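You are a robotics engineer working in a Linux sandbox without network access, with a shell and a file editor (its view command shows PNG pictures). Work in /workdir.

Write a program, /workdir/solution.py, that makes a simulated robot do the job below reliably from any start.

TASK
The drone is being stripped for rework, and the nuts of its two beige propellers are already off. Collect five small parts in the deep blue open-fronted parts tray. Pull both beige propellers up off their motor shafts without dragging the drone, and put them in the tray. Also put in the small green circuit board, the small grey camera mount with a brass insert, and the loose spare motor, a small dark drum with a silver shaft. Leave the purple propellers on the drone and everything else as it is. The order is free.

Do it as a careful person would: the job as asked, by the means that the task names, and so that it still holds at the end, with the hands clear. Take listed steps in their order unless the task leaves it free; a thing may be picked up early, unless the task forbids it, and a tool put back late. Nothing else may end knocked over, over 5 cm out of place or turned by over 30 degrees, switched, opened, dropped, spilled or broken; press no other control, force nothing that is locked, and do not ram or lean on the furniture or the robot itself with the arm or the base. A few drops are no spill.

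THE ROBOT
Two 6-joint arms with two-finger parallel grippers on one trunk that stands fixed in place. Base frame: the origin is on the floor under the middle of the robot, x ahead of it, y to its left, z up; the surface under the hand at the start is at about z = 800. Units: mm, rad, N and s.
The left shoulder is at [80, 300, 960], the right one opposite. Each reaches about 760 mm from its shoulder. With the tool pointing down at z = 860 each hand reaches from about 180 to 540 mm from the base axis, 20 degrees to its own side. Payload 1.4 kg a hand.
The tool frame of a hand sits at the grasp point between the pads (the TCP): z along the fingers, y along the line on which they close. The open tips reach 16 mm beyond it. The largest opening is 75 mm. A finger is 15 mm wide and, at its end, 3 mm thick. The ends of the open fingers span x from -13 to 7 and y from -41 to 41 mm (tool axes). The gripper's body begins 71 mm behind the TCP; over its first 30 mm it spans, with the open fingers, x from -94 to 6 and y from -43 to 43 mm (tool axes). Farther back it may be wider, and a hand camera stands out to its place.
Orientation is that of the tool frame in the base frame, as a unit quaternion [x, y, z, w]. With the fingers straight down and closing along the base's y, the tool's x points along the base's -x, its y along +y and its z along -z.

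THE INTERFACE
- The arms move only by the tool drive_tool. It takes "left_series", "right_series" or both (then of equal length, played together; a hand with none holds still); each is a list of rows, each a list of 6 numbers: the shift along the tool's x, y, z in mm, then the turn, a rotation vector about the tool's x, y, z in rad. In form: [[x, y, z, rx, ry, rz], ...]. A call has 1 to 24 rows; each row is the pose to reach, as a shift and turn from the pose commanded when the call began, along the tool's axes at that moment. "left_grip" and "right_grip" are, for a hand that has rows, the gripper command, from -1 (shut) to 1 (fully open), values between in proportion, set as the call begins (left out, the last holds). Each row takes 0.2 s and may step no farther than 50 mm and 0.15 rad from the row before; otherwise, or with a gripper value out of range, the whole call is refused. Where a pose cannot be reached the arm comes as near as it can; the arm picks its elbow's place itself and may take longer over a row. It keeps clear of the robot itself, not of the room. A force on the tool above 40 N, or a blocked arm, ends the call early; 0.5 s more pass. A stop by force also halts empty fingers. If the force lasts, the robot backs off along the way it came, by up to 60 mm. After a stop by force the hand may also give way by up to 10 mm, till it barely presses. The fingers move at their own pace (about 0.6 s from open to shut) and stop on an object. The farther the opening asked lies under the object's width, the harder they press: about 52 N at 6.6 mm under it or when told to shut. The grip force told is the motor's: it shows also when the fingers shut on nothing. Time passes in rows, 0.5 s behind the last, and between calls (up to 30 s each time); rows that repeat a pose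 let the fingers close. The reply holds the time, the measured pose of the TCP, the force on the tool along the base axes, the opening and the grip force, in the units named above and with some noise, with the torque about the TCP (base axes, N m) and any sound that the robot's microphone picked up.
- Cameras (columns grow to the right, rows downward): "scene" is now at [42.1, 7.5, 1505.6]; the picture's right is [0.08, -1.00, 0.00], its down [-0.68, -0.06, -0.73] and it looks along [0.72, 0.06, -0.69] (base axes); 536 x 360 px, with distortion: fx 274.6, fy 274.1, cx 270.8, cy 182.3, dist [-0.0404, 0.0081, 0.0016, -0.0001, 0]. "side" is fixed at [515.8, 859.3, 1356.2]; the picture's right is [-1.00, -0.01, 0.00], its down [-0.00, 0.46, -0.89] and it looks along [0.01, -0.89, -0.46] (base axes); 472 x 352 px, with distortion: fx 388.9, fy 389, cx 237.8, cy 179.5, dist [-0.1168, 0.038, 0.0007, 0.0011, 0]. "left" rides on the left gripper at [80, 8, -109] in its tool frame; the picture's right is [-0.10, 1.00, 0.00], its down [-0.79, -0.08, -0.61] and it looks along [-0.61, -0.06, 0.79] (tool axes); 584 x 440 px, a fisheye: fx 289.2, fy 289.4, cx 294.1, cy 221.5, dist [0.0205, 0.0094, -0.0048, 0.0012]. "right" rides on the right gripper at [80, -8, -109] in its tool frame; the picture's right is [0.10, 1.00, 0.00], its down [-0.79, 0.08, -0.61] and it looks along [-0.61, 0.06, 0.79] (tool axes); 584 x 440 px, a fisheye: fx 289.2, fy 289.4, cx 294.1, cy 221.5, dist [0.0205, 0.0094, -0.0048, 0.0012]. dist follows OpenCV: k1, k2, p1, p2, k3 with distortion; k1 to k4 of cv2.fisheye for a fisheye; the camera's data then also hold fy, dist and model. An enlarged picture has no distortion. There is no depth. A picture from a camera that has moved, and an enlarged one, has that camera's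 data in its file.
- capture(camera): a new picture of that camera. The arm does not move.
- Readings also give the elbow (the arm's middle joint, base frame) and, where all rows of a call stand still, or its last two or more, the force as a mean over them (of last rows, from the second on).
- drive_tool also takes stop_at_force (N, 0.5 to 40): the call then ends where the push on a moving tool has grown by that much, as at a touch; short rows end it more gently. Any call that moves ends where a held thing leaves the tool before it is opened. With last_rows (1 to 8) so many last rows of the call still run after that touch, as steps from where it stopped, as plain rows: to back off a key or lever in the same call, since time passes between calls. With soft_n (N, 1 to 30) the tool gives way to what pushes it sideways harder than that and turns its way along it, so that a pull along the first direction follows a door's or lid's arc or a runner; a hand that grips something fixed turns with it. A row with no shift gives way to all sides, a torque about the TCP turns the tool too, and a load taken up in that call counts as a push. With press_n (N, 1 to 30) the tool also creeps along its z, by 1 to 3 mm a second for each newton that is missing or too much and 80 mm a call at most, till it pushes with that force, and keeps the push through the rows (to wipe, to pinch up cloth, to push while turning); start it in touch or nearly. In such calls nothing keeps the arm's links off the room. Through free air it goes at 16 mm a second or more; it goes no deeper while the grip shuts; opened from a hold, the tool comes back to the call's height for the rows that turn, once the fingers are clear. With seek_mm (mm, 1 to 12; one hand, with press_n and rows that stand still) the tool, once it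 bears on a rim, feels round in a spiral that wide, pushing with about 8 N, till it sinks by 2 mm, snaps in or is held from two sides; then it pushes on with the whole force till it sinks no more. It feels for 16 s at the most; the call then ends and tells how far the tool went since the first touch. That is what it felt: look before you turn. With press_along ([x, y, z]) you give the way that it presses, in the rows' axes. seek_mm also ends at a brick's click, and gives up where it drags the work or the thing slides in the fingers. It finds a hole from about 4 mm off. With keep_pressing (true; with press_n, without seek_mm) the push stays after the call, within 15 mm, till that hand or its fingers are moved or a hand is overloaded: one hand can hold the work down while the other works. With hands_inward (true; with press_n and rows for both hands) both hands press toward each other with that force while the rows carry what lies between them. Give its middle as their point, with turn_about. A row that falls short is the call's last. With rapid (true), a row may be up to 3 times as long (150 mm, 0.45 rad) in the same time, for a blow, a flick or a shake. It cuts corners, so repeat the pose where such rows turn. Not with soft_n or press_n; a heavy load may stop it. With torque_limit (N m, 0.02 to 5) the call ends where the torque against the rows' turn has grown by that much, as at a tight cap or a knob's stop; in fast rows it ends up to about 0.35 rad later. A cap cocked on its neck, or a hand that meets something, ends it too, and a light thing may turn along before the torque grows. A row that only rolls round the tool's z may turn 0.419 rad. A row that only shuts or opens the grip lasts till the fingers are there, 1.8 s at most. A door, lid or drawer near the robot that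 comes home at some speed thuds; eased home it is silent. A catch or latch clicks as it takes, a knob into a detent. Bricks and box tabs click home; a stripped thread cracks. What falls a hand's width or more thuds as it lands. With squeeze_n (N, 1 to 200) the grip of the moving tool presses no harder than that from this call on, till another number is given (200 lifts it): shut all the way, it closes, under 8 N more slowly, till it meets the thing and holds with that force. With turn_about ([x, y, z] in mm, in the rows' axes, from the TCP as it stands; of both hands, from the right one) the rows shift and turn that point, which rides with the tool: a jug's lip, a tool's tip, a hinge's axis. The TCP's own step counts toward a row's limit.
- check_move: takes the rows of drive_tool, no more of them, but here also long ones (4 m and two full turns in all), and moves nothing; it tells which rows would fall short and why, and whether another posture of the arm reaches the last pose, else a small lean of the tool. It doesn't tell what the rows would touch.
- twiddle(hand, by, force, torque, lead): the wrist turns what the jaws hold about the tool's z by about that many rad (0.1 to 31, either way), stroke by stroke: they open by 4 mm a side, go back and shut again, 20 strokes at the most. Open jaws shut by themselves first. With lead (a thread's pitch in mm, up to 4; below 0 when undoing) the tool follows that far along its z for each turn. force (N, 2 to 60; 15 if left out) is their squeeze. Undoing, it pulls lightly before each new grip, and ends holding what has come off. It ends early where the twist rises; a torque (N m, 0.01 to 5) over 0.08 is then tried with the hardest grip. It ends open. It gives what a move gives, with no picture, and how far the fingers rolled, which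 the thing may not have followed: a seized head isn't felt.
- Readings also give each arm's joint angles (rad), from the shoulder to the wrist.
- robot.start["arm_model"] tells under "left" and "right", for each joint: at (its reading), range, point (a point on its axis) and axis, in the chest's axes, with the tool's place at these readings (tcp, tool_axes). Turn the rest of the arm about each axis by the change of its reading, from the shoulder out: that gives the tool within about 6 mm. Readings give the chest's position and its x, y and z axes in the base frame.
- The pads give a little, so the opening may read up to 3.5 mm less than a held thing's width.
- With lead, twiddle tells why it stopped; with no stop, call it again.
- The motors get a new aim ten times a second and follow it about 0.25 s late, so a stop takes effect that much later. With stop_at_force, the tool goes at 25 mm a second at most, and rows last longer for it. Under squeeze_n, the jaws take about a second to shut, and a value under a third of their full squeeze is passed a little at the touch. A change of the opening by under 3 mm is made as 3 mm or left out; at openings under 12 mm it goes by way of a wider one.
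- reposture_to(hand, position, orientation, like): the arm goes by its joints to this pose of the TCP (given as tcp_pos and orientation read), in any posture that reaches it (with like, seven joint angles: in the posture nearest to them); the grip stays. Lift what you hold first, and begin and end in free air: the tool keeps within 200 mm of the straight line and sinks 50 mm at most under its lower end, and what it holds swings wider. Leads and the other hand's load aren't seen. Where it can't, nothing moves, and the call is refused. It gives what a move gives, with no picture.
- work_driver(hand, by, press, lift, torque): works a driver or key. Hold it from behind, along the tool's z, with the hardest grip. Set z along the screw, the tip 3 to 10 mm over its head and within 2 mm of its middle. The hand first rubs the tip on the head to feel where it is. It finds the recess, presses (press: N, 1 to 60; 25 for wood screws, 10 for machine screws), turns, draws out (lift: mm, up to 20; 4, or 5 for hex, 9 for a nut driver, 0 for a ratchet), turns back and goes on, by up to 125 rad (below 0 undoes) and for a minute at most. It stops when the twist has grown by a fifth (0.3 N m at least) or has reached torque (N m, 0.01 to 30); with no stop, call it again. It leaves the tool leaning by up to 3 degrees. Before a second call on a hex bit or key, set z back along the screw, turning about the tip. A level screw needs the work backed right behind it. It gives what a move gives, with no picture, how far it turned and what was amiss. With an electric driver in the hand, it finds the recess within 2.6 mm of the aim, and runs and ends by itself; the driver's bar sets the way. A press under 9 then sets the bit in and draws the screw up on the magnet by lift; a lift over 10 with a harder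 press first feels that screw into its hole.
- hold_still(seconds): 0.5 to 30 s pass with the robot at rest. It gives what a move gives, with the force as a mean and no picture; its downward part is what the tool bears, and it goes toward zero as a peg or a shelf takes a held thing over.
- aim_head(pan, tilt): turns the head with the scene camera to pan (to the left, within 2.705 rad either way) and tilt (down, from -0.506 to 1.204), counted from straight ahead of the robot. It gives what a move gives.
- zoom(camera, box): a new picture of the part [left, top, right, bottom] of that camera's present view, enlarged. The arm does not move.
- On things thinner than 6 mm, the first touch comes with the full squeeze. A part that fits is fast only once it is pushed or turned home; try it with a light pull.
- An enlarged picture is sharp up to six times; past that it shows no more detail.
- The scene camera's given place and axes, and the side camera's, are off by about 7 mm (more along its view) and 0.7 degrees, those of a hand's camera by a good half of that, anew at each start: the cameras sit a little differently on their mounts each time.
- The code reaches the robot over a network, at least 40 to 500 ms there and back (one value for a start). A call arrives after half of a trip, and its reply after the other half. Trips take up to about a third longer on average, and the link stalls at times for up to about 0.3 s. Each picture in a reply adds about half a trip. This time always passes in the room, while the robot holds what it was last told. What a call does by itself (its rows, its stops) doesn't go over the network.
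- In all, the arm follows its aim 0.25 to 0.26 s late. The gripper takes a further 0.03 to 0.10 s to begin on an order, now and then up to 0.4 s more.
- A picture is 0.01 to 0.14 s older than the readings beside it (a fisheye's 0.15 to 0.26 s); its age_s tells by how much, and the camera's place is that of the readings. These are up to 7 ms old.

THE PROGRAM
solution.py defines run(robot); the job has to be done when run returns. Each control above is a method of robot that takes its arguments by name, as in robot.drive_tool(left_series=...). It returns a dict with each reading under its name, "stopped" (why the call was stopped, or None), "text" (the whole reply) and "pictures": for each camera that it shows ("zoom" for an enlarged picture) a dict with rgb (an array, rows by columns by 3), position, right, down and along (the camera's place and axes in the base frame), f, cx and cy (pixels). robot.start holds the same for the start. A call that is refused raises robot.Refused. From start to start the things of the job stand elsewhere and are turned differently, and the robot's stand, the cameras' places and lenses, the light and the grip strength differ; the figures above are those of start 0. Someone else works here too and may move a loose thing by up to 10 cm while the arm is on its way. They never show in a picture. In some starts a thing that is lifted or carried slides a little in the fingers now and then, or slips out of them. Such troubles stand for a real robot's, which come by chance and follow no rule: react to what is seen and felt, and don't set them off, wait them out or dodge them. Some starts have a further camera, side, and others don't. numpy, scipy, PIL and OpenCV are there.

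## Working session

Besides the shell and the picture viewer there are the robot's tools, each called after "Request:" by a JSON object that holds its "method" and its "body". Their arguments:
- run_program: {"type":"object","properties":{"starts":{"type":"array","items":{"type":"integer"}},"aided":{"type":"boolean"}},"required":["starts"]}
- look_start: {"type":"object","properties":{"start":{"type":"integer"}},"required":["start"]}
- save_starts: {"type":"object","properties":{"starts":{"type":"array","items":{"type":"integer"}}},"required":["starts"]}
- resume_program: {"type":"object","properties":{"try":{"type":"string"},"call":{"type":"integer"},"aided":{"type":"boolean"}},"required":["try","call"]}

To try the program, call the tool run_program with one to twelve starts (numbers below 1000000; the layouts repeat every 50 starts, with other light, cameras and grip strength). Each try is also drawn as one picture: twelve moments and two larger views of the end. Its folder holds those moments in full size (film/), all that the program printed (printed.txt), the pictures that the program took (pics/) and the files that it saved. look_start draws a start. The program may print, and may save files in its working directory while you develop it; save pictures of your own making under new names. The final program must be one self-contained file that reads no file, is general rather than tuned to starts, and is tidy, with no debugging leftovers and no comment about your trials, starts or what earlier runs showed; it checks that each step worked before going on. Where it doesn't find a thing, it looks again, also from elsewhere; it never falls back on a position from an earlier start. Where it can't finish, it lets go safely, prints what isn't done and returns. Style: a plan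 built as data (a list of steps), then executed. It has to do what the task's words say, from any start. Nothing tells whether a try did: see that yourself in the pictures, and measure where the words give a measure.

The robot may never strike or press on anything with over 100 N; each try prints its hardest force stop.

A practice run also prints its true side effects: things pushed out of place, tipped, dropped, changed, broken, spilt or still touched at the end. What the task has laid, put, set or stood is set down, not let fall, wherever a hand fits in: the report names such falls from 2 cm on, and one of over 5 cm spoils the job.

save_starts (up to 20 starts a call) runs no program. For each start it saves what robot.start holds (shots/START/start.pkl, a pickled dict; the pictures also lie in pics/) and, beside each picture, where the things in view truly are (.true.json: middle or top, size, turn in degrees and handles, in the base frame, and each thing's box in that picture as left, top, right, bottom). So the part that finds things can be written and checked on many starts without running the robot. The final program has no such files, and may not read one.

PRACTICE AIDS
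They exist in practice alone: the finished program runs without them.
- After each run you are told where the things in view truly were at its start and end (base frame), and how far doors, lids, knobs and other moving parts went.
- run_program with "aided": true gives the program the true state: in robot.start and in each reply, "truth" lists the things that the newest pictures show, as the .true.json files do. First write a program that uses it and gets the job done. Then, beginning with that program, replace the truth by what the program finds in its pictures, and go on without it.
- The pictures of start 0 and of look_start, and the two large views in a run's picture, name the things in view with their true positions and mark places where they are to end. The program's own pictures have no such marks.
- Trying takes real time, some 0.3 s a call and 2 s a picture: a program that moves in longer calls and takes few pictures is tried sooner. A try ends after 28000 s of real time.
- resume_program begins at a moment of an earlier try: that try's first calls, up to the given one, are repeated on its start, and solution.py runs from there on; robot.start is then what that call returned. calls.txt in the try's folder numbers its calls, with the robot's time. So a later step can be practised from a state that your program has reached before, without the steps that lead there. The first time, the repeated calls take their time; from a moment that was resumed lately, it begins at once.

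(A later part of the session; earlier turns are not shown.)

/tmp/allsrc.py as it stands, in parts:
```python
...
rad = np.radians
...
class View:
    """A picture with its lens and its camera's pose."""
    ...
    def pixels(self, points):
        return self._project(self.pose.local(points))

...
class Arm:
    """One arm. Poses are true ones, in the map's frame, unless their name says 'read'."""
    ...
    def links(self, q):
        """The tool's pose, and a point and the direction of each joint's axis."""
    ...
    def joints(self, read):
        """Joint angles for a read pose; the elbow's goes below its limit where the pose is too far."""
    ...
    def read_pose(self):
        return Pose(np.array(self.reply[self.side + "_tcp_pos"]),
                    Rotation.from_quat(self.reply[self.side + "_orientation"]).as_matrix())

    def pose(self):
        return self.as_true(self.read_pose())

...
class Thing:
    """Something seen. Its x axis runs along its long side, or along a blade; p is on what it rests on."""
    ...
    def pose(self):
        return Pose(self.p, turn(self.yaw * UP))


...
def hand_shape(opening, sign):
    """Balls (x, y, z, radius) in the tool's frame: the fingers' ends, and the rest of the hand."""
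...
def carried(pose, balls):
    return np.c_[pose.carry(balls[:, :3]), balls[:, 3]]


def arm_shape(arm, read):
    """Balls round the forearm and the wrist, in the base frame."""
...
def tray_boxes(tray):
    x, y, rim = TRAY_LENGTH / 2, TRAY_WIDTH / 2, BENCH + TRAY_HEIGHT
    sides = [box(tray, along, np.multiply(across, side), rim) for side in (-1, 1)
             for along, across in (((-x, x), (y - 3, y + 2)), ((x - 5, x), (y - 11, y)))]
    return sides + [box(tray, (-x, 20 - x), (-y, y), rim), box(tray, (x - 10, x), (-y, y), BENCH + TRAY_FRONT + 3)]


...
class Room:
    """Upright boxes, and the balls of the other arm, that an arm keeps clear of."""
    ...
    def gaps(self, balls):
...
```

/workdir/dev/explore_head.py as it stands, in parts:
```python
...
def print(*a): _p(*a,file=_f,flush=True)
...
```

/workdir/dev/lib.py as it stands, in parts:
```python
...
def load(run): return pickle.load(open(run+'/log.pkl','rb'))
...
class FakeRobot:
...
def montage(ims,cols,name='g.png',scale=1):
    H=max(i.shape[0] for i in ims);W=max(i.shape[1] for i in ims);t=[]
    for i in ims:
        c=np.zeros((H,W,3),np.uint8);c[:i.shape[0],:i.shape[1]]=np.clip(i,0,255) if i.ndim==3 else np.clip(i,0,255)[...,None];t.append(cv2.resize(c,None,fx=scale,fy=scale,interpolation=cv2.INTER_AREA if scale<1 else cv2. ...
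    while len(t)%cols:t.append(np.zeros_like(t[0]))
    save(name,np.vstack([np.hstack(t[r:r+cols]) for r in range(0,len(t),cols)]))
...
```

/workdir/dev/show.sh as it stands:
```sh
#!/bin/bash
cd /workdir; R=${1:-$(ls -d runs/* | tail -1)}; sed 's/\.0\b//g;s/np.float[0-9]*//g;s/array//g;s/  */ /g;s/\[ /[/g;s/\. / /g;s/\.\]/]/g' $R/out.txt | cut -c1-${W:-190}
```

View /workdir/start0/pics/000_scene.png

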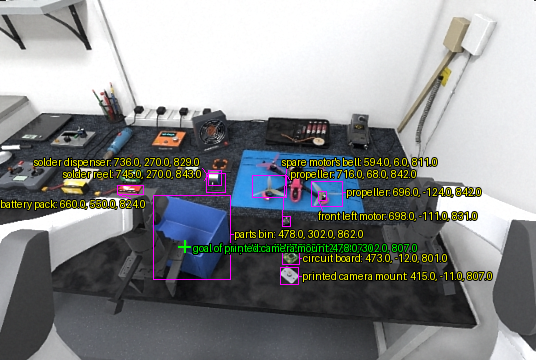

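View /workdir/start0/pics/000_side.png

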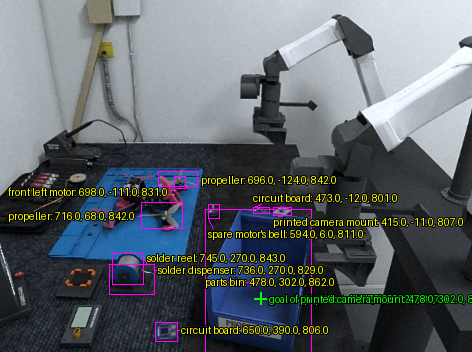

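```bash
cd /workdir && grep -l "leant" runs/*/out.txt; grep -h "leant" runs/*/out.txt | cut -c1-200 | head -30; W=170 dev/show.sh runs/026_start4 | head -70
```

```text
runs/011_start0/out.txt
runs/025_start6/out.txt
runs/026_start6/out.txt
[45] TEXT the right forearm leant on something, up to 21 N
[46] TEXT the right forearm leant on something, up to 35 N
[47] TEXT the right forearm leant on something, up to 39 N
[191] TEXT the left forearm leant on something, up to 4 N
[49] TEXT the left forearm leant on something, up to 4 N
[50] TEXT the left forearm leant on something, up to 4 N
[51] TEXT the left forearm leant on something, up to 9 N
[52] TEXT the left forearm leant on something, up to 9 N
[53] TEXT the left forearm leant on something, up to 9 N
[54] TEXT the left forearm leant on something, up to 5 N
[0] SIDE left
[0] STEP find 0
[3] camera [90.3 13.7 -114.4]
[6] camera [77.6 -10.4 -104.6]
[18] seat 2 [0 0 8.3 0.2 -0.7 0 ]
[18] survey [398.7 215.1 800 ] 28 0.94 ('mount', ([460.4, -210.8, 800 ]), 135, 1.92) ('motor', ([535., -105., 800]), 0, 2.11) ('board', ([484.8, 21.6, 800 ]), 180, 0.49) 
[18] STEP pull 12.6
[27] survey [398 215.2 800 ] 28 0.94 ('mount', ([460.4, -210.4, 800 ]), 135, 1.93) ('motor', ([535., -105., 800]), 0, 2.25) ('board', ([484.7, 21.5, 800 ]), 178, 0.51) ('
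[27] blade right [-1.8 -43.2 6.9] pitch 22 x [0.1 -1 -0 ] gap 31
[29] fix right [5.7 8 -2.4 0.2 -1.1 1.3] 40
[30] glide right 5 False [-1.2 2.9 -0.7] [-4.1 4 -4.1 -5.1 3.7 -3.3] [0 0 0 0 0 0]
[31] nofix right
[32] glide right 4 False [-1.4 -0.2 -1.7] [0.6 3.9 -1.3 -15 1.1 -2.3] [-1.2 1.2 -1.2 -1.5 1.1 -1 ]
[33] glide right 1 False [-0.9 0.2 -1.4] [-0.3 1.8 -0.5 -9.8 0.2 -2.4] [-1.1 2.4 -1.6 -6 1.5 -1.7]
[34] glide right 6 True [0.5 0.2 0.5] [-0.5 -1.5 0.6 5.9 -1 -2.9] [-1.2 2.9 -1.8 -8.9 1.5 -2.4]
[34] at [0.4 0.2 0.5 0.2 -0.3 -0.1] T[644, -274, 842, -101, 0] T[718, -172, 853, 117, 0]
[35] shut 0.5 [0.2 0.4 -1.9 1.9 -0.2 -0.6] T[645, -274, 844, -101, 1] T[719, -172, 854, 117, 0]
[36] holding [-4.7, -1, 5.3] T[721, -170, 855, 118, 1]
[36] blade left [-28.6 36 6.6] pitch 22 x [-0 1 -0.3] gap 16
[39] fix left [12.7 16.4 -12.9 0.7 1.3 2 ] 117
[40] glide left 5 False [1.2 2.4 -0.7] [-4.3 -0.4 2.5 -7.6 -0.1 3.2] [0 0 0 0 0 0]
[41] fix left [2.9 -0.6 -0.5 0 -0 -0.5] 71
[42] glide left 4 False [3.5 1.8 10.3] [-4.2 10.8 3.7 10.3 9.1 -2.5] [-1.3 -0.1 0.8 -2.3 -0 1 ]
[43] glide left 2 False [3.4 1.5 9.9] [-3.9 10.1 2.7 12.6 7.9 -5 ] [-2.6 3.1 1.9 0.8 2.7 0.2]
[44] glide left 2 False [2.4 0.5 9.6] [-0.8 8.5 2 17.2 12.8 -4.4] [-3.7 6.2 2.7 4.6 5.1 -1.3]
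[45] glide left 7 True [5.3 5.7 16.8] [-4.7 12.5 10.5 15.3 38 -12.8] [-4 8.7 3.3 9.8 8.9 -2.6]
[45] at [5.4 5.6 16.8 -0.1 -2.3 2 ] T[665, -86, 842, -110, 1] T[721, -170, 854, 118, 1]
[45] shut 0 [5.4 5.6 16.8 -0.1 -2.3 2 ] T[665, -86, 842, -110, 1] T[721, -170, 854, 118, 1]
[46] glide left 5 True [4.3 1.6 16.7] [-1.3 10.6 14.1 17.9 27.4 -6.4] [-4 8.7 3.3 9.8 8.9 -2.6]
[46] eased [9.8 7.1 16.7 -0.9 -4.5 3.4] T[664, -88, 842, -116, 1] T[721, -170, 854, 118, 1]
[48] glide left 9 True [1.8 -4.6 1.1] [1.7 -8.9 11.4 14.5 -8.6 -3 ] [-4 8.7 3.3 9.8 8.9 -2.6]
[49] glide left 7 False [-0.9 -0.2 -12 ] [-0.4 -16.4 1.7 -14.2 -9 -0.5] [-4 8.7 3.3 9.8 8.9 -2.6]
[49] released T[666, -77, 842, -69, 1] T[721, -170, 854, 118, 1]
[50] glide right 1 True [0.2 0 0.5] [0.7 1.1 0.2 1 2.4 -9.5] [-1.2 2.9 -1.8 -8.9 1.5 -2.4]
[50] eased [5.4 1.8 -3.8 3.1 -1.8 -0.4] T[650, -274, 842, -101, 1] T[721, -170, 854, 118, 1]
[52] glide right 8 True [1.3 -0.3 -1.7] [0.9 -11.1 3.5 14.6 0.6 -4.2] [-1.2 2.9 -1.8 -8.9 1.5 -2.4]
[53] glide right 7 False [0.3 -0.6 -0.7] [1.4 -2.9 -1 7 1.2 -4.2] [-1.2 2.9 -1.8 -8.9 1.5 -2.4]
[53] released T[649, -274, 842, -102, 1] T[721, -170, 854, 118, 1]
[53] TROUBLE the left fingers missed the blade
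[66] survey [398.2 215.3 800 ] 28 0.94 ('mount', ([460.4, -210.4, 800 ]), 135, 1.93) ('motor', ([535., -105., 800]), 0, 2.23) ('board', ([484.7, 21.5, 800 ]), 178, 0.51) 
[66] STEP pull 122.7
[75] survey [398.2 214.8 800 ] 28 0.94 ('mount', ([460.4, -210.4, 800 ]), 135, 1.93) ('motor', ([535., -105., 800]), 0, 2.23) ('board', ([484.7, 21.6, 800 ]), 178, 0.5) (
[75] blade right [-10.9 -41.9 6.9] pitch 22 x [-0.1 -1 -0 ] gap 31
[77] fix right [3.5 0.1 -1.8 -0.3 1.6 -0 ] 41
[78] glide right 5 False [0.4 0.7 0.7] [-2.8 1.1 6.7 -12.2 -6.4 -5.3] [-0.7 2.1 -2.1 -6.9 1.9 -3.6]
[79] nofix right
[80] glide right 4 False [0.1 -0.6 0.1] [0.5 1.9 3.2 -10.5 -2 0 ] [-1.6 2.4 -0 -10.5 -0 -5.2]
[81] glide right 6 True [-0.3 -0.7 -0.2] [1.2 -2.7 -4.5 14.6 0.3 -0.5] [-1.4 3 0.9 -13.7 -0.6 -5.2]
[81] at [-0.3 -0.7 -0.2 0.1 -0.4 -0.1] T[648, -273, 842, -109, 1] T[721, -170, 854, 118, 1]
[82] shut 0.8 [0.1 -0.6 -1.7 1.1 -0.5 -0.2] T[649, -274, 844, -109, 1] T[722, -170, 854, 119, 1]
[83] holding [-12, -0.6, 9.5] T[722, -170, 854, 119, 1]
[83] blade left [35.5 22.3 7.4] pitch 27 x [0.8 0.6 0.1] gap 25
[86] fix left [-2.2 0.3 -1.6 0.1 1.4 0 ] 87
[87] glide left 5 False [-2.7 -0.1 -11.2] [-0.3 -11.2 2.9 -20.4 -9.9 7.8] [-4 8.7 3.3 9.8 8.9 -2.6]
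[88] nofix left
[89] glide left 2 False [-1.4 -0.7 -8.4] [1.3 -12.1 10.4 -20.6 -2.3 4.4] [-4 5.3 4.1 3.6 6 -0.3]
[90] glide left 2 False [-1.5 -0.1 -7.8] [0.3 -9.7 3.8 -12.8 -3.5 0.3] [-3.6 1.7 7.2 -2.5 5.3 1 ]
[91] glide left 2 False [-0.6 -0.9 -4.5] [0.8 -8.6 2.8 0.6 -2.9 0.7] [-3.6 -1.2 8.4 -6.4 4.2 1.1]
[92] glide left 6 True [-1 -0 -1.4] [-2 0.7 -7.3 5.6 -11.2 -4.8] [-3.3 -3.8 9.2 -6.2 3.3 1.3]
[92] at [-1 -0.1 -1.4 -0.1 0 -0.6] T[665, -73, 842, -44, 1] T[723, -170, 855, 119, 1]
[93] TEXT heard: pop
[93] shut 0 [0 -0.9 1.6 -0.8 -0.2 -0 ] T[665, -73, 845, -46, 9] T[724, -170, 855, 119, 1]
[94] glide left 1 True [0 0.2 0.8] [-1.2 2 -1.7 1.6 -4.5 5 ] [-3.3 -3.8 9.2 -6.2 3.3 1.3]
[94] eased [0 -0.7 0.8 -1.1 -0 -0 ] T[665, -73, 845, -46, 9] T[724, -170, 855, 119, 1]
[96] glide left 8 True [-3.2 -2.6 -4.4] [5.4 -2.6 -6.8 2.8 -0.6 5.8] [-3.3 -3.8 9.2 -6.2 3.3 1.3]
[97] glide left 7 False [-3.7 -3.5 -5.8] [7.1 -2.1 -13.9 9.8 0.1 2 ] [-3.3 -3.8 9.2 -6.2 3.3 1.3]
[97] released T[666, -74, 844, -50, 1] T[724, -170, 855, 119, 1]
[98] glide right 1 True [0.3 0.5 1.7] [-0.7 2.6 -0.8 2.9 0.2 -2.1] [-1.4 3 0.9 -13.7 -0.6 -5.2]
[98] eased [2.8 -0.9 -3 1.8 -2.4 -0.6] T[652, -274, 842, -109, 1] T[724, -170, 855, 119, 1]
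[100] glide right 8 True [1.6 -0.5 0.2] [2.8 -8.4 -0.7 24.6 5.7 4.1] [-1.4 3 0.9 -13.7 -0.6 -5.2]
```

```bash
cd /workdir && cat dev/t25.py; W=170 dev/show.sh runs/026_start6 | grep -v glide | head -70
```

```text
exec(open('/workdir/dev/lib.py').read())
st,log=load(sys.argv[1]);a,b=int(sys.argv[2]),int(sys.argv[3]);ims=[]
for n in range(a-1,b):
    nm,kw,o=log[n]
    tr=[(t['name'][:9],[*map(int,t['centre'])],int(t['yaw']),int(t['tilt'])) for t in o.get('truth',[]) if t['name'] in('propeller','parts bin','spare motor','printed camera mount') and t['centre'][0]<620]
    print(n+1,nm,o.get('clock'),o.get('left_tcp_pos'),o.get('left_gripper_width'),o.get('left_grasp_force'),o.get('left_force'),o.get('heard'),tr)
    if nm=='capture': ims.append(list(o['pictures'].values())[0]['rgb'])
montage(ims[:4],2)
[0] SIDE left
[0] STEP find 0
[3] camera [74.4 8.8 -104 ]
[6] camera [89.9 -11.5 -114.6]
[18] seat 2 [0 0 -15.7 0.1 0.4 0 ]
[18] survey [437.9 194.3 800 ] 163 0.98 ('mount', ([474.3, -75.7, 800 ]), 166, 1.9) ('motor', ([454.5, 48 , 800 ]), 0, 2) ('board', ([454.4, -7.6, 800 ]), 0, 0.51) ('prop
[18] STEP pull 10.8
[27] survey [438.2 194.4 800 ] 163 0.98 ('mount', ([474.2, -75.7, 800 ]), 165, 1.89) ('motor', ([454.5, 48 , 800 ]), 0, 2.14) ('board', ([454 , -7.2, 800 ]), 180, 0.51) (
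[27] blade right [-2.2 -43.8 6.8] pitch 22 x [0.2 -1 -0 ] gap 30
[29] fix right [-3.7 -13.9 -4.3 -0.3 -0.3 0.2] 140
[31] fix right [-0.1 1.7 3 -0.2 -0.4 0.1] 51
[34] at [-0 -0.3 0.5 0 -0.2 0 ] T[696, -174, 842, -90, 0] T[768, -72, 853, 117, 0]
[35] shut 0.8 [-0.1 -0 -0.5 0.2 -0.1 -0.2] T[696, -174, 842, -90, 0] T[768, -72, 853, 117, 0]
[36] holding [-10.6, -0.9, 6.5] T[769, -73, 853, 117, 0]
[36] blade left [-23.8 26.6 6.4] pitch 15 x [0.3 -0.9 0.1] gap 11
[39] fix left [3.7 -5.2 -13.7 0.9 1.1 -2.1] 31
[41] nofix left
[44] at [-1.1 0.2 -1 0.3 0.1 0 ] T[716, 17, 842, -89, 0] T[770, -72, 853, 117, 0]
[45] shut 1.2 [-2.1 -0 -3.7 0.5 0.9 -0.1] T[717, 18, 842, -89, 1] T[770, -72, 854, 117, 1]
[46] lift [0.1 0.1 0.4 -0.4 0.1 0 ] 1.2 T[717, 18, 842, -89, 1] T[770, -72, 854, 117, 1]
[47] lift [-0.1 0.4 0.4 -0.4 -0.5 -0.1] 1.2 T[716, 18, 843, -90, 1] T[770, -72, 855, 117, 1]
[48] lift [-1.1 0.7 0.4 -0.9 -2.2 -0.4] 1.2 T[716, 18, 843, -90, 3] T[769, -71, 857, 118, 3]
[49] TEXT the left forearm leant on something, up to 4 N
[49] lift [-1.6 0.9 -0.4 -1.5 -5.4 -0.4] 1.6 T[715, 17, 845, -90, 5] T[768, -71, 860, 118, 5]
[50] TEXT the left forearm leant on something, up to 4 N
[50] lift [-2.1 0.6 -1.1 -2.5 -8.1 -0.1] 1.6 T[715, 17, 846, -90, 8] T[767, -71, 865, 118, 8]
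[51] TEXT the left forearm leant on something, up to 9 N
[51] TEXT heard: pop
[51] lift [0.5 -0.8 2.6 -5.6 -12 0.1] 1.2 T[717, 16, 854, -90, 15] T[770, -74, 864, 117, 6]
[52] TEXT the left forearm leant on something, up to 9 N
[52] lift [0.7 -1.1 2.5 -5.8 -11.7 0.1] 1.2 T[718, 16, 854, -90, 15] T[770, -74, 863, 117, 5]
[53] TEXT the left forearm leant on something, up to 9 N
[53] lift [0.1 -0.8 2 -5.9 -11.3 -0.2] 1.2 T[717, 16, 853, -90, 14] T[770, -73, 861, 117, 4]
[54] TEXT the left forearm leant on something, up to 5 N
[54] lift [-2.1 0.1 0.5 -6.2 -10.1 -0.8] 1.2 T[714, 16, 850, -91, 13] T[769, -72, 859, 118, 3]
[55] lift [-2 0.2 0.9 -4.6 -6.9 -0.7] 0.8 T[714, 16, 848, -90, 10] T[769, -72, 856, 118, 2]
[56] lift [-2.7 0.5 2.5 -3.1 -4.3 -0.8] 0.8 T[713, 17, 846, -91, 8] T[769, -71, 854, 119, 0]
[57] lift [-2.4 0.1 6.2 -2.4 -3.3 -0.4] 0.8 T[714, 17, 849, -90, 7] T[769, -71, 853, 118, 0]
[58] lift [2.1 -1.3 28.3 -3.3 -4.5 -0.4] 0.8 T[718, 15, 874, -90, 9] T[770, -72, 853, 118, 0]
[60] eased [4.7 -0.2 0.2 0.2 -2.5 -0.3] T[701, -176, 842, -87, 0] T[770, -72, 853, 118, 0]
[63] released T[701, -176, 842, -87, 0] T[770, -72, 853, 118, 0]
[64] set down at [491.8 453 829 ] pitch 33 tilt 18
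[66] fix left [-3.3 -5.6 15.6 -3.5 -0.3 1.6] 435
[69] laid [-0.3 0.5 1 0.1 -0.1 -0.1] 0.8 T[486, 425, 820, -148, 11]
[71] back T[489, 425, 804, -151, 0]
[82] survey [440.8 211.8 800 ] 164 0.98 ('mount', ([474.2, -75.7, 800 ]), 165, 1.89) ('motor', ([457 , 47.5, 800 ]), 0, 2) ('board', ([454 , -7.2, 800 ]), 180, 0.52) ('pr
[82] TRIAL slide [0, 7] 20 left
[82] grip propeller left lean 0 13 35 34
[84] fix left [-1.2 -0.3 0.5 -0.1 -0.2 -0.4] 343
[84] seen propeller (([-0.2, -0.5, 0 ]), 0, 0.94)
[86] fix left [0.3 -0.4 0.3 -0.1 -0 -0 ] 347
[86] seen propeller (([-0 , 0.1, 0 ]), 0, 0.98)
[88] down [-8.5 -2.3 0.2] T[489, 425, 804, -151, 0]
[90] slid 16 [-0.1 -2.8 -0.7] T[489, 423, 804, -152, 0]
[91] shut 9.6 [5.1 -1.8 -0.4] T[487, 416, 804, -151, 3]
[91] RESULT slide 20 left lean 0 w 9.6 MISS T[487, 416, 804, -151, 3]
[94] fix left [0.4 -0.8 -0.3 0 -0.1 -0.2] 324
[94] seen propeller (([-2.6, -8.4, 0 ]), 0, 0.98)
[94] TRIAL slide [14] 7 left
[94] grip propeller left lean 14 13 35 29
[96] fix left [-0.6 -0.6 0.1 -0.6 0 0 ] 203
[96] seen propeller (([0.1, -1.2, 0 ]), 0, 0.91)
[98] fix left [0.4 0.1 1 -0.1 -0.1 0 ] 314
[98] seen propeller (([0.1, -0 , 0 ]), 0, 0.93)
[100] down [-7.4 0.7 2.3] T[486, 416, 804, -151, 0]
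[102] slid 15.6 [-2 2.5 0 ] T[486, 416, 804, -151, 0]
[103] shut 6.4 [0.7 1.1 -1.6] T[484, 419, 804, -156, 10]
[103] RESULT slide 7 left lean 14 w 6.4 MISS T[484, 419, 804, -156, 10]
[106] fix left [-0.1 -0.2 -0.8 -0.3 0 -0 ] 213
[106] seen propeller (([-1.2, 3.8, 0 ]), -4, 0.9)
```

```bash
cd /workdir && cat > dev/t30.py <<'E'
exec(open('/workdir/dev/lib.py').read())
run=sys.argv[1];a,b=int(sys.argv[2]),int(sys.argv[3])
st,log=load(run)
class R: start=st
arm=Arm(R,'left')
tray=None
for n,(nm,kw,o) in enumerate(log[:b]):
    for t in o.get('truth',[]):
        if t['name']=='parts bin': tray=Thing('tray',np.array([*t['centre'][:2],800.]),rad(t['yaw']-90));tt=t
    if n+1<a or 'left_tcp_pos' not in o: continue
    arm.reply=o;rd=arm.read_pose()
    room=Room(tray_boxes(tray));room.boxes=room.boxes[1:]
    sh=arm_shape(arm,rd);g=room.gaps(sh)
    ends,rest=hand_shape(20,1.0);h=carried(rd,rest);gh=room.gaps(h)
    print(n+1,tray.p[:2],round(np.degrees(tray.yaw)),'arm gaps',g.round().astype(int),'hand',round(gh.min()),rest[gh.argmin()],'q',np.round(arm.joints(rd),2).tolist(),'leant' in o['text'])
print(tt);print(sh)
E
python3 dev/t30.py runs/026_start4 39 46; python3 dev/t30.py runs/026_start6 44 58;  python3 dev/t30.py runs/025_start6 188 193; ls runs/026_start4 runs/026_start4/film
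```

```text
40 [389. 206.] 28 arm gaps [192 168 144 122 106  98  98 106 157 195] hand 92 [  85.    8. -117.   19.] q [-0.76, 0.99, 1.3, -0.28, -0.57, 1.0] False
42 [389. 206.] 28 arm gaps [185 160 135 113  97  89  90 100 156 190] hand 92 [  85.    8. -117.   19.] q [-0.76, 1.01, 1.32, -0.35, -0.59, 1.0] False
43 [389. 206.] 28 arm gaps [185 160 135 113  97  89  90 100 156 190] hand 92 [  85.    8. -117.   19.] q [-0.76, 1.01, 1.32, -0.35, -0.59, 1.0] False
44 [389. 206.] 28 arm gaps [184 159 134 112  96  88  90 100 156 190] hand 93 [  85.    8. -117.   19.] q [-0.77, 1.02, 1.32, -0.36, -0.6, 1.0] False
45 [389. 206.] 28 arm gaps [167 143 120 102  92  89  96 110 169 200] hand 103 [  85.    8. -117.   19.] q [-0.74, 1.1, 1.17, -0.31, -0.6, 1.02] False
46 [389. 206.] 28 arm gaps [160 136 113  96  86  85  93 109 171 199] hand 104 [  85.    8. -117.   19.] q [-0.74, 1.12, 1.16, -0.37, -0.63, 1.03] False
{'name': 'parts bin', 'centre': [389.0, 206.0, 862.0], 'size': [150.0, 235.0, 125.0], 'yaw': 118.0, 'tilt': 0, 'foot_top_z': [800.0, 925.0], 'handles': [[491.0, 259.0, 865.0]]}
[[ 279.7  100.1 1119.7   37. ]
 [ 299.4   82.2 1096.9   37. ]
 [ 319.    64.4 1074.    37. ]
 [ 338.6   46.6 1051.2   37. ]
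 [ 358.2   28.7 1028.4   37. ]
 [ 377.9   10.9 1005.5   37. ]
 [ 397.5   -7.   982.7   37. ]
 [ 417.1  -24.8  959.8   37. ]
 [ 468.6  -71.7  934.8   37. ]
 [ 483.6  -85.3  991.3   37. ]]
44 [436. 207.] -197 arm gaps [154 128 103  79  57  38  27  27  44  58] hand 18 [ -85.   10. -102.   12.] q [-0.56, 1.11, 1.34, -0.48, -0.87, -1.98] False
45 [436. 207.] -197 arm gaps [155 129 104  80  57  39  27  27  44  58] hand 18 [ -85.   10. -102.   12.] q [-0.56, 1.11, 1.34, -0.46, -0.87, -1.98] False
46 [436. 207.] -197 arm gaps [155 129 104  80  58  39  28  27  44  58] hand 18 [ -85.   10. -102.   12.] q [-0.56, 1.11, 1.34, -0.46, -0.86, -1.99] False
47 [436. 207.] -197 arm gaps [154 128 103  78  56  37  26  26  43  57] hand 17 [ -85.   10. -102.   12.] q [-0.56, 1.11, 1.35, -0.48, -0.86, -1.98] False
48 [436. 211.] -196 arm gaps [151 125  99  75  53  36  27  30  49  59] hand 18 [ -85.  -10. -102.   12.] q [-0.56, 1.12, 1.37, -0.55, -0.86, -1.97] False
49 [438. 218.] -195 arm gaps [144 117  91  67  47  34  32  37  58  64] hand 21 [ -85.  -10. -102.   12.] q [-0.56, 1.15, 1.39, -0.67, -0.87, -1.94] True
50 [438. 221.] -195 arm gaps [136 109  84  61  43  33  35  41  62  66] hand 23 [-97. -45. -95.   0.] q [-0.56, 1.18, 1.39, -0.76, -0.88, -1.93] True
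51 [439. 222.] -195 arm gaps [126 100  75  53  37  32  37  42  63  66] hand 23 [-97. -45. -95.   0.] q [-0.56, 1.22, 1.37, -0.85, -0.88, -1.94] True
52 [439. 222.] -195 arm gaps [127 101  75  54  38  32  37  42  63  67] hand 23 [-97. -45. -95.   0.] q [-0.56, 1.21, 1.37, -0.84, -0.88, -1.95] True
53 [439. 223.] -195 arm gaps [129 102  77  55  38  32  37  42  63  66] hand 23 [-97. -45. -95.   0.] q [-0.56, 1.21, 1.38, -0.83, -0.87, -1.95] True
54 [439. 225.] -195 arm gaps [134 107  81  58  41  33  37  42  63  67] hand 23 [-97. -45. -95.   0.] q [-0.56, 1.19, 1.4, -0.81, -0.85, -1.97] True
55 [439. 225.] -195 arm gaps [143 116  91  68  49  38  37  43  63  69] hand 25 [-97. -45. -95.   0.] q [-0.56, 1.15, 1.4, -0.71, -0.85, -1.98] False
56 [439. 225.] -195 arm gaps [151 125 100  77  57  43  38  43  63  71] hand 26 [ -85.  -10. -102.   12.] q [-0.55, 1.12, 1.4, -0.62, -0.85, -1.98] False
57 [439. 225.] -195 arm gaps [156 130 106  83  63  48  41  45  65  74] hand 28 [ -85.  -10. -102.   12.] q [-0.56, 1.11, 1.39, -0.58, -0.86, -1.98] False
58 [439. 225.] -195 arm gaps [165 140 116  94  73  57  47  45  65  80] hand 30 [ -85.  -10. -102.   12.] q [-0.55, 1.07, 1.38, -0.56, -0.86, -1.98] False
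{'name': 'parts bin', 'centre': [439.0, 225.0, 862.0], 'size': [150.0, 235.0, 125.0], 'yaw': -105.0, 'tilt': 0, 'foot_top_z': [800.0, 925.0], 'handles': [[328.0, 255.0, 865.0]]}
[[ 313.7  143.  1124.1   37. ]
 [ 332.6  131.3 1097.    37. ]
 [ 351.5  119.6 1070.    37. ]
 [ 370.4  107.9 1042.9   37. ]
 [ 389.3   96.2 1015.9   37. ]
 [ 408.1   84.5  988.8   37. ]
 [ 427.    72.8  961.8   37. ]
 [ 445.9   61.1  934.7   37. ]
 [ 505.5   24.2  911.    37. ]
 [ 521.9   14.1  967.8   37. ]]
188 [436. 207.] -196 arm gaps [152 128 105  83  63  47  37  35  53  72] hand 27 [ -85.   10. -102.   12.] q [-0.56, 1.14, 1.24, -0.32, -0.91, -2.01] False
189 [436. 207.] -196 arm gaps [150 126 102  80  59  43  33  33  52  68] hand 25 [ -85.   10. -102.   12.] q [-0.56, 1.14, 1.26, -0.39, -0.91, -1.99] False
190 [436. 207.] -196 arm gaps [146 121  96  72  52  36  28  31  51  63] hand 22 [ -85.   10. -102.   12.] q [-0.56, 1.15, 1.31, -0.5, -0.91, -1.96] False
191 [437. 212.] -196 arm gaps [141 115  91  68  48  34  31  36  56  65] hand 25 [ -85.  -10. -102.   12.] q [-0.56, 1.17, 1.31, -0.58, -0.91, -1.96] True
192 [437. 212.] -196 arm gaps [141 116  91  69  49  36  32  37  57  66] hand 26 [ -85.  -10. -102.   12.] q [-0.56, 1.17, 1.3, -0.56, -0.92, -1.97] False
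193 [437. 212.] -196 arm gaps [144 119  95  73  53  39  34  38  58  69] hand 27 [ -85.  -10. -102.   12.] q [-0.56, 1.16, 1.29, -0.52, -0.92, -1.98] False
{'name': 'parts bin', 'centre': [437.0, 212.0, 862.0], 'size': [150.0, 235.0, 125.0], 'yaw': -106.0, 'tilt': 0, 'foot_top_z': [800.0, 925.0], 'handles': [[327.0, 243.0, 865.0]]}
[[ 320.5  135.1 1103.7   37. ]
 [ 339.4  123.2 1076.7   37. ]
 [ 358.2  111.2 1049.8   37. ]
 [ 377.1   99.3 1022.9   37. ]
 [ 396.    87.3  995.9   37. ]
 [ 414.8   75.4  969.    37. ]
 [ 433.7   63.4  942.    37. ]
 [ 452.6   51.4  915.1   37. ]
 [ 511.    14.4  888.9   37. ]
 [ 529.     3.   945.    37. ]]
runs/026_start4:
calls.txt
ck_18.pkl
ck_66.pkl
film
film.png
log.pkl
out.txt
pics
printed.txt
solution.py

runs/026_start4/film:
00_0s.png
01_15s.png
02_29s.png
03_45s.png
04_72s.png
05_90s.png
06_107s.png
07_130s.png
08_165s.png
09_185s.png
10_222s.png
11_252s.png
```

View /workdir/runs/026_start6/film.png

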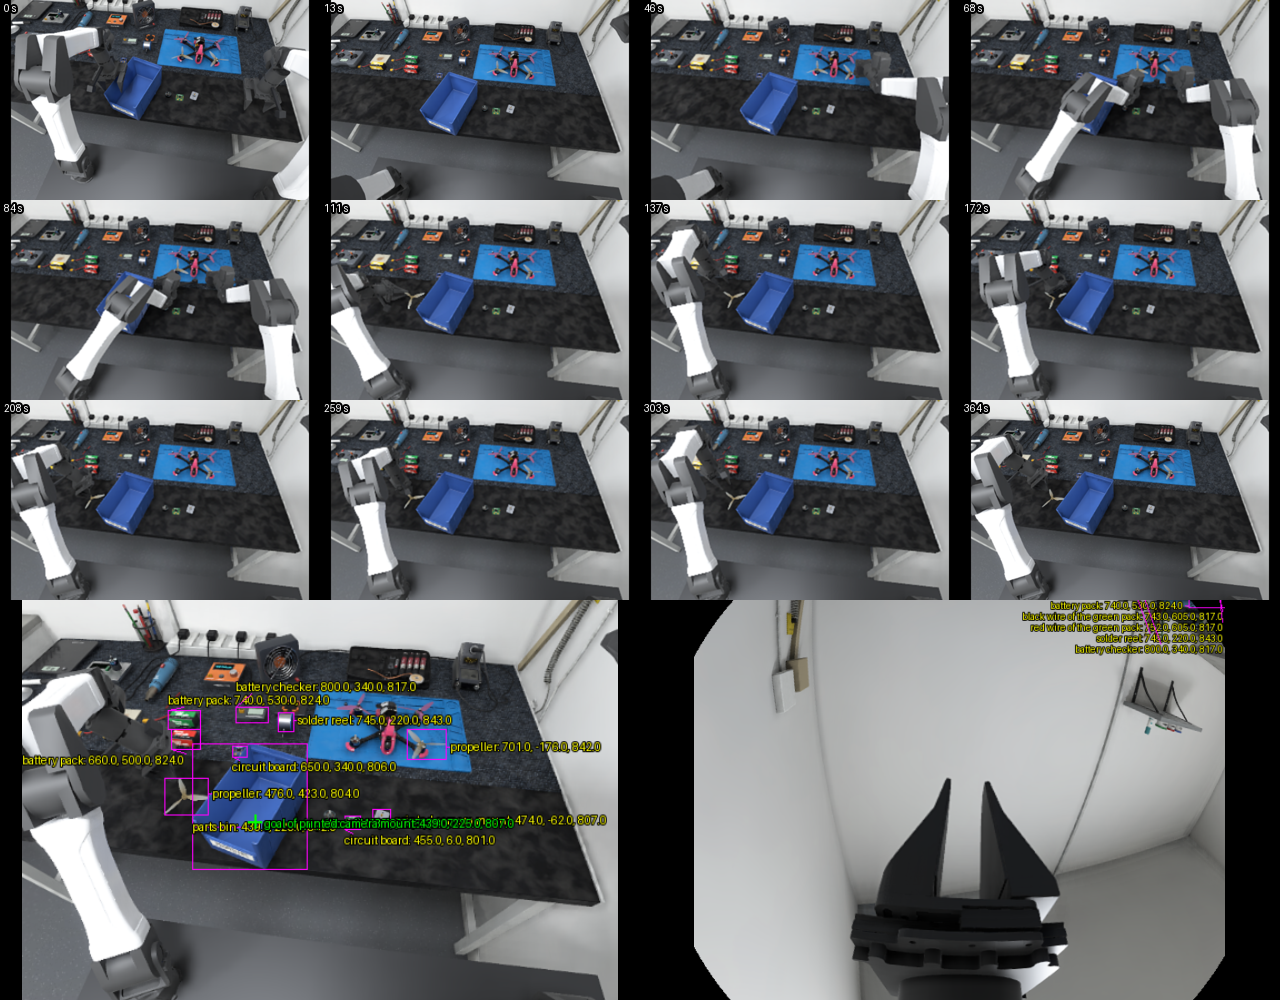

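```bash
cd /workdir && cat > dev/t31.py <<'E'
exec(open('/workdir/dev/lib.py').read())
run='runs/026_start6'
st,log=load(run)
class R: start=st
arm=Arm(R,'left')
pic=[o['pictures']['scene'] for nm,kw,o in log if nm=='capture' and 'scene' in o['pictures']][0]
v=View(pic);ims=[]
def draw(rgb,v,rd,S=4):
    im=cv2.resize(rgb,None,fx=S,fy=S,interpolation=cv2.INTER_CUBIC)
    _,P,A=arm.links(arm.joints(rd))
    for b in arm_shape(arm,rd):
        u=v.pixels(b[:3]);r=np.linalg.norm(v.pixels(b[:3]+v.pose.R[:,0]*b[3])-u)
        cv2.circle(im,((u+.5)*S).astype(int).tolist(),int(r*S),(255,0,0),1)
    for p in list(P)+[rd.p]: cv2.circle(im,((v.pixels(p)+.5)*S).astype(int).tolist(),3,(0,255,0),-1)
    return im
import os
for f in sorted(glob.glob(run+'/film/*'))[3:5]:
    t=float(f.split('_')[-1][:-5]);rgb=cv2.imread(f)[...,::-1].copy()
    o=min([o for _,_,o in log if 'left_tcp_pos' in o],key=lambda o:abs(o['clock']-t));arm.reply=o;print(f,rgb.shape,v.rgb.shape,o['clock'])
    im=draw(rgb,v,arm.read_pose());ims.append(im[300:1000,400:1200])
for i in (0,):
    st=FakeRobot(i).start;R.start=st;arm=Arm(R,'left');v=View(st['pictures']['side']);im=draw(v.rgb,v,arm.read_pose());ims.append(im[300:1000,1088:1888])
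montage(ims,2)
E
python3 dev/t31.py
```

```text
runs/026_start6/film/03_68s.png (400, 640, 3) (360, 536, 3) 67.8
runs/026_start6/film/04_84s.png (400, 640, 3) (360, 536, 3) 83.6
```

View /workdir/view/g.png

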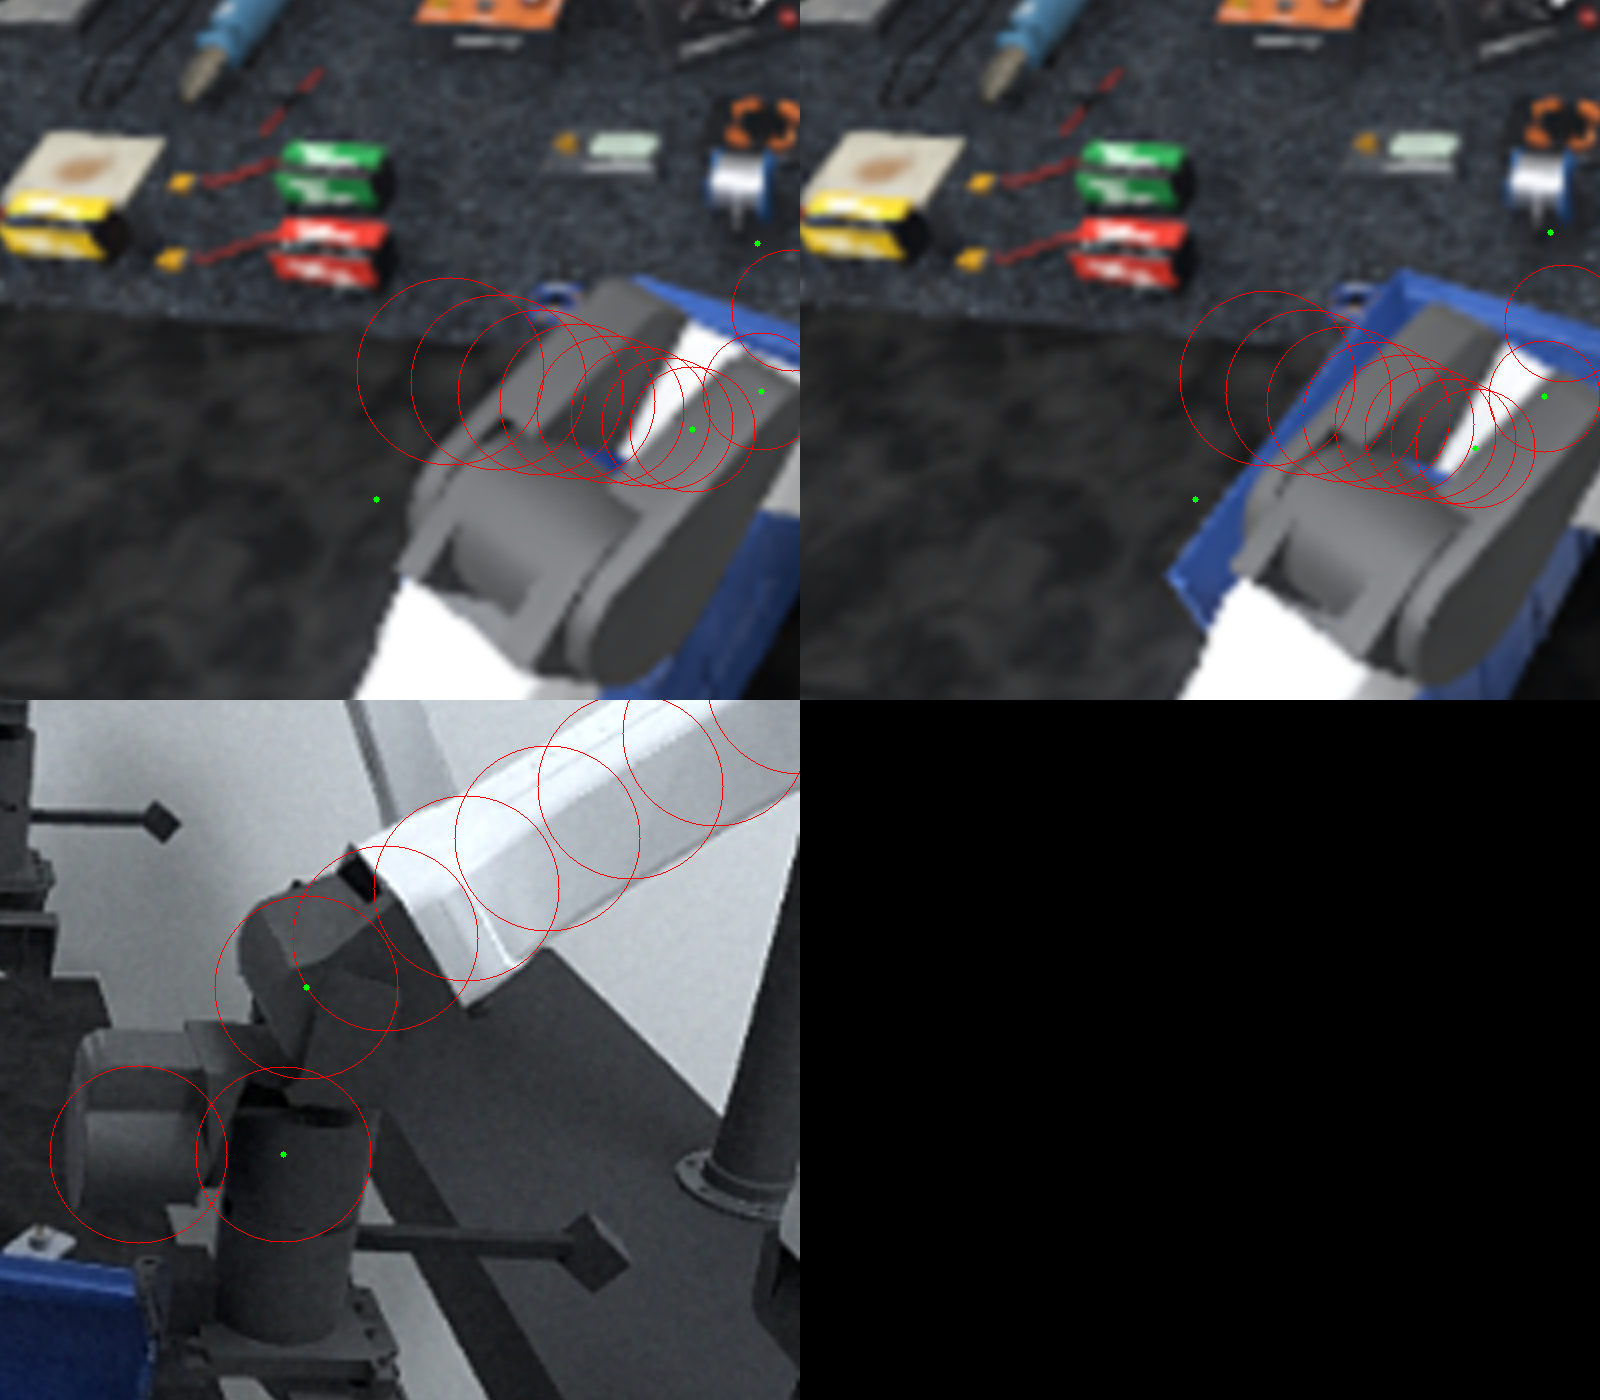

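```bash
cd /workdir && python3 - <<'E'
exec(open('/workdir/dev/lib.py').read())
st=FakeRobot(0).start
print({k:(v if not isinstance(v,list) else [(j.get('range')) if isinstance(j,dict) else j for j in v]) for k,v in st['arm_model']['left'].items()} if isinstance(st['arm_model']['left'],dict) else st['arm_model']['left'])
E
ls shots | sort -n | tr '\n' ' '; grep -l "drone_poses" dev/*.py; cat dev/t27.py | head -40
```

```text
{'at': [-0.00419, 0.13753, 0.0, 2.06368, 0.93794, 1.56539, -0.00593], 'range': [[-2.58309, 3.01942], [-1.53589, 2.05949], [0.0, 0.0], [0.03491, 3.05433], [-1.53589, 1.53589], [0.03491, 3.10669], [-2.05949, 2.05949]], 'point': [[60.0, 300.0, -40.9], [80.0, 300.1, 0.0], [80.0, 300.1, 0.0], [116.2, 300.2, 261.5], [349.5, 301.2, 165.5], [389.1, 301.4, 91.6], [349.7, 301.0, 56.2]], 'axis': [[0.0, 0.0, -1.0], [-0.0041, 1.0, 0.0], [0.0, 0.0, 0.0], [-0.0041, 1.0, 0.0], [-0.0041, 1.0, 0.0], [1.0, 0.0041, 0.0024], [-0.0024, 0.0054, 1.0]], 'slides': [False, False, False, False, False, False, False], 'tcp': [306.1, 300.4, -74.9], 'tool_axes': [[-1.0, 0.0018, -0.0025], [0.0018, 1.0, -0.0054], [0.0024, -0.0054, -1.0]]}
0 1 2 3 4 5 6 7 8 9 10 11 12 13 14 15 16 17 18 19 20 21 22 23 24 25 26 27 28 exec(open('/workdir/dev/lib.py').read())
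import re
for run in sorted(glob.glob('runs/026_*')):
    txt=open(run+'/out.txt').read();st,log=load(run);out=[]
    for m in re.finditer(r'RESULT (\S+) (\S+) (\S+) lean (\d+) w (\S+) (\S+) (\S+) pics (\d+) (\d+)',txt):
        side=m[3];a,b=(log[int(m[k])-1][2]['pictures'][side]['rgb'].astype(np.float32) for k in(8,9))
        R=type('R',(),{'start':st});arm=Arm(R,side);v=View(st['pictures'][side]).placed(arm.camera)
        u,w=v.pixels(np.array([7,0,14.])).astype(int)
        A,B=(cv2.resize((x[w-35:w+35,u-45:u+45,0]-x[w-35:w+35,u-45:u+45,2]),None,fx=4,fy=4,interpolation=cv2.INTER_CUBIC) for x in(a,b))
        W=np.eye(2,3,dtype=np.float32)
        try: _,W=cv2.findTransformECC(A,B,W,cv2.MOTION_EUCLIDEAN)
        except cv2.error: pass
        c=np.array([180,140,1]);d=(W@c-c[:2])/4/2.1
        out.append(f"{m[1][0]}{m[2]}l{m[4]}w{m[7]}:{np.linalg.norm(d):.1f}mm,{np.degrees(W[1,0]):.0f}d")
    print(run.split('t')[-1],re.search('SIDE (.)',txt)[1],*out)
```

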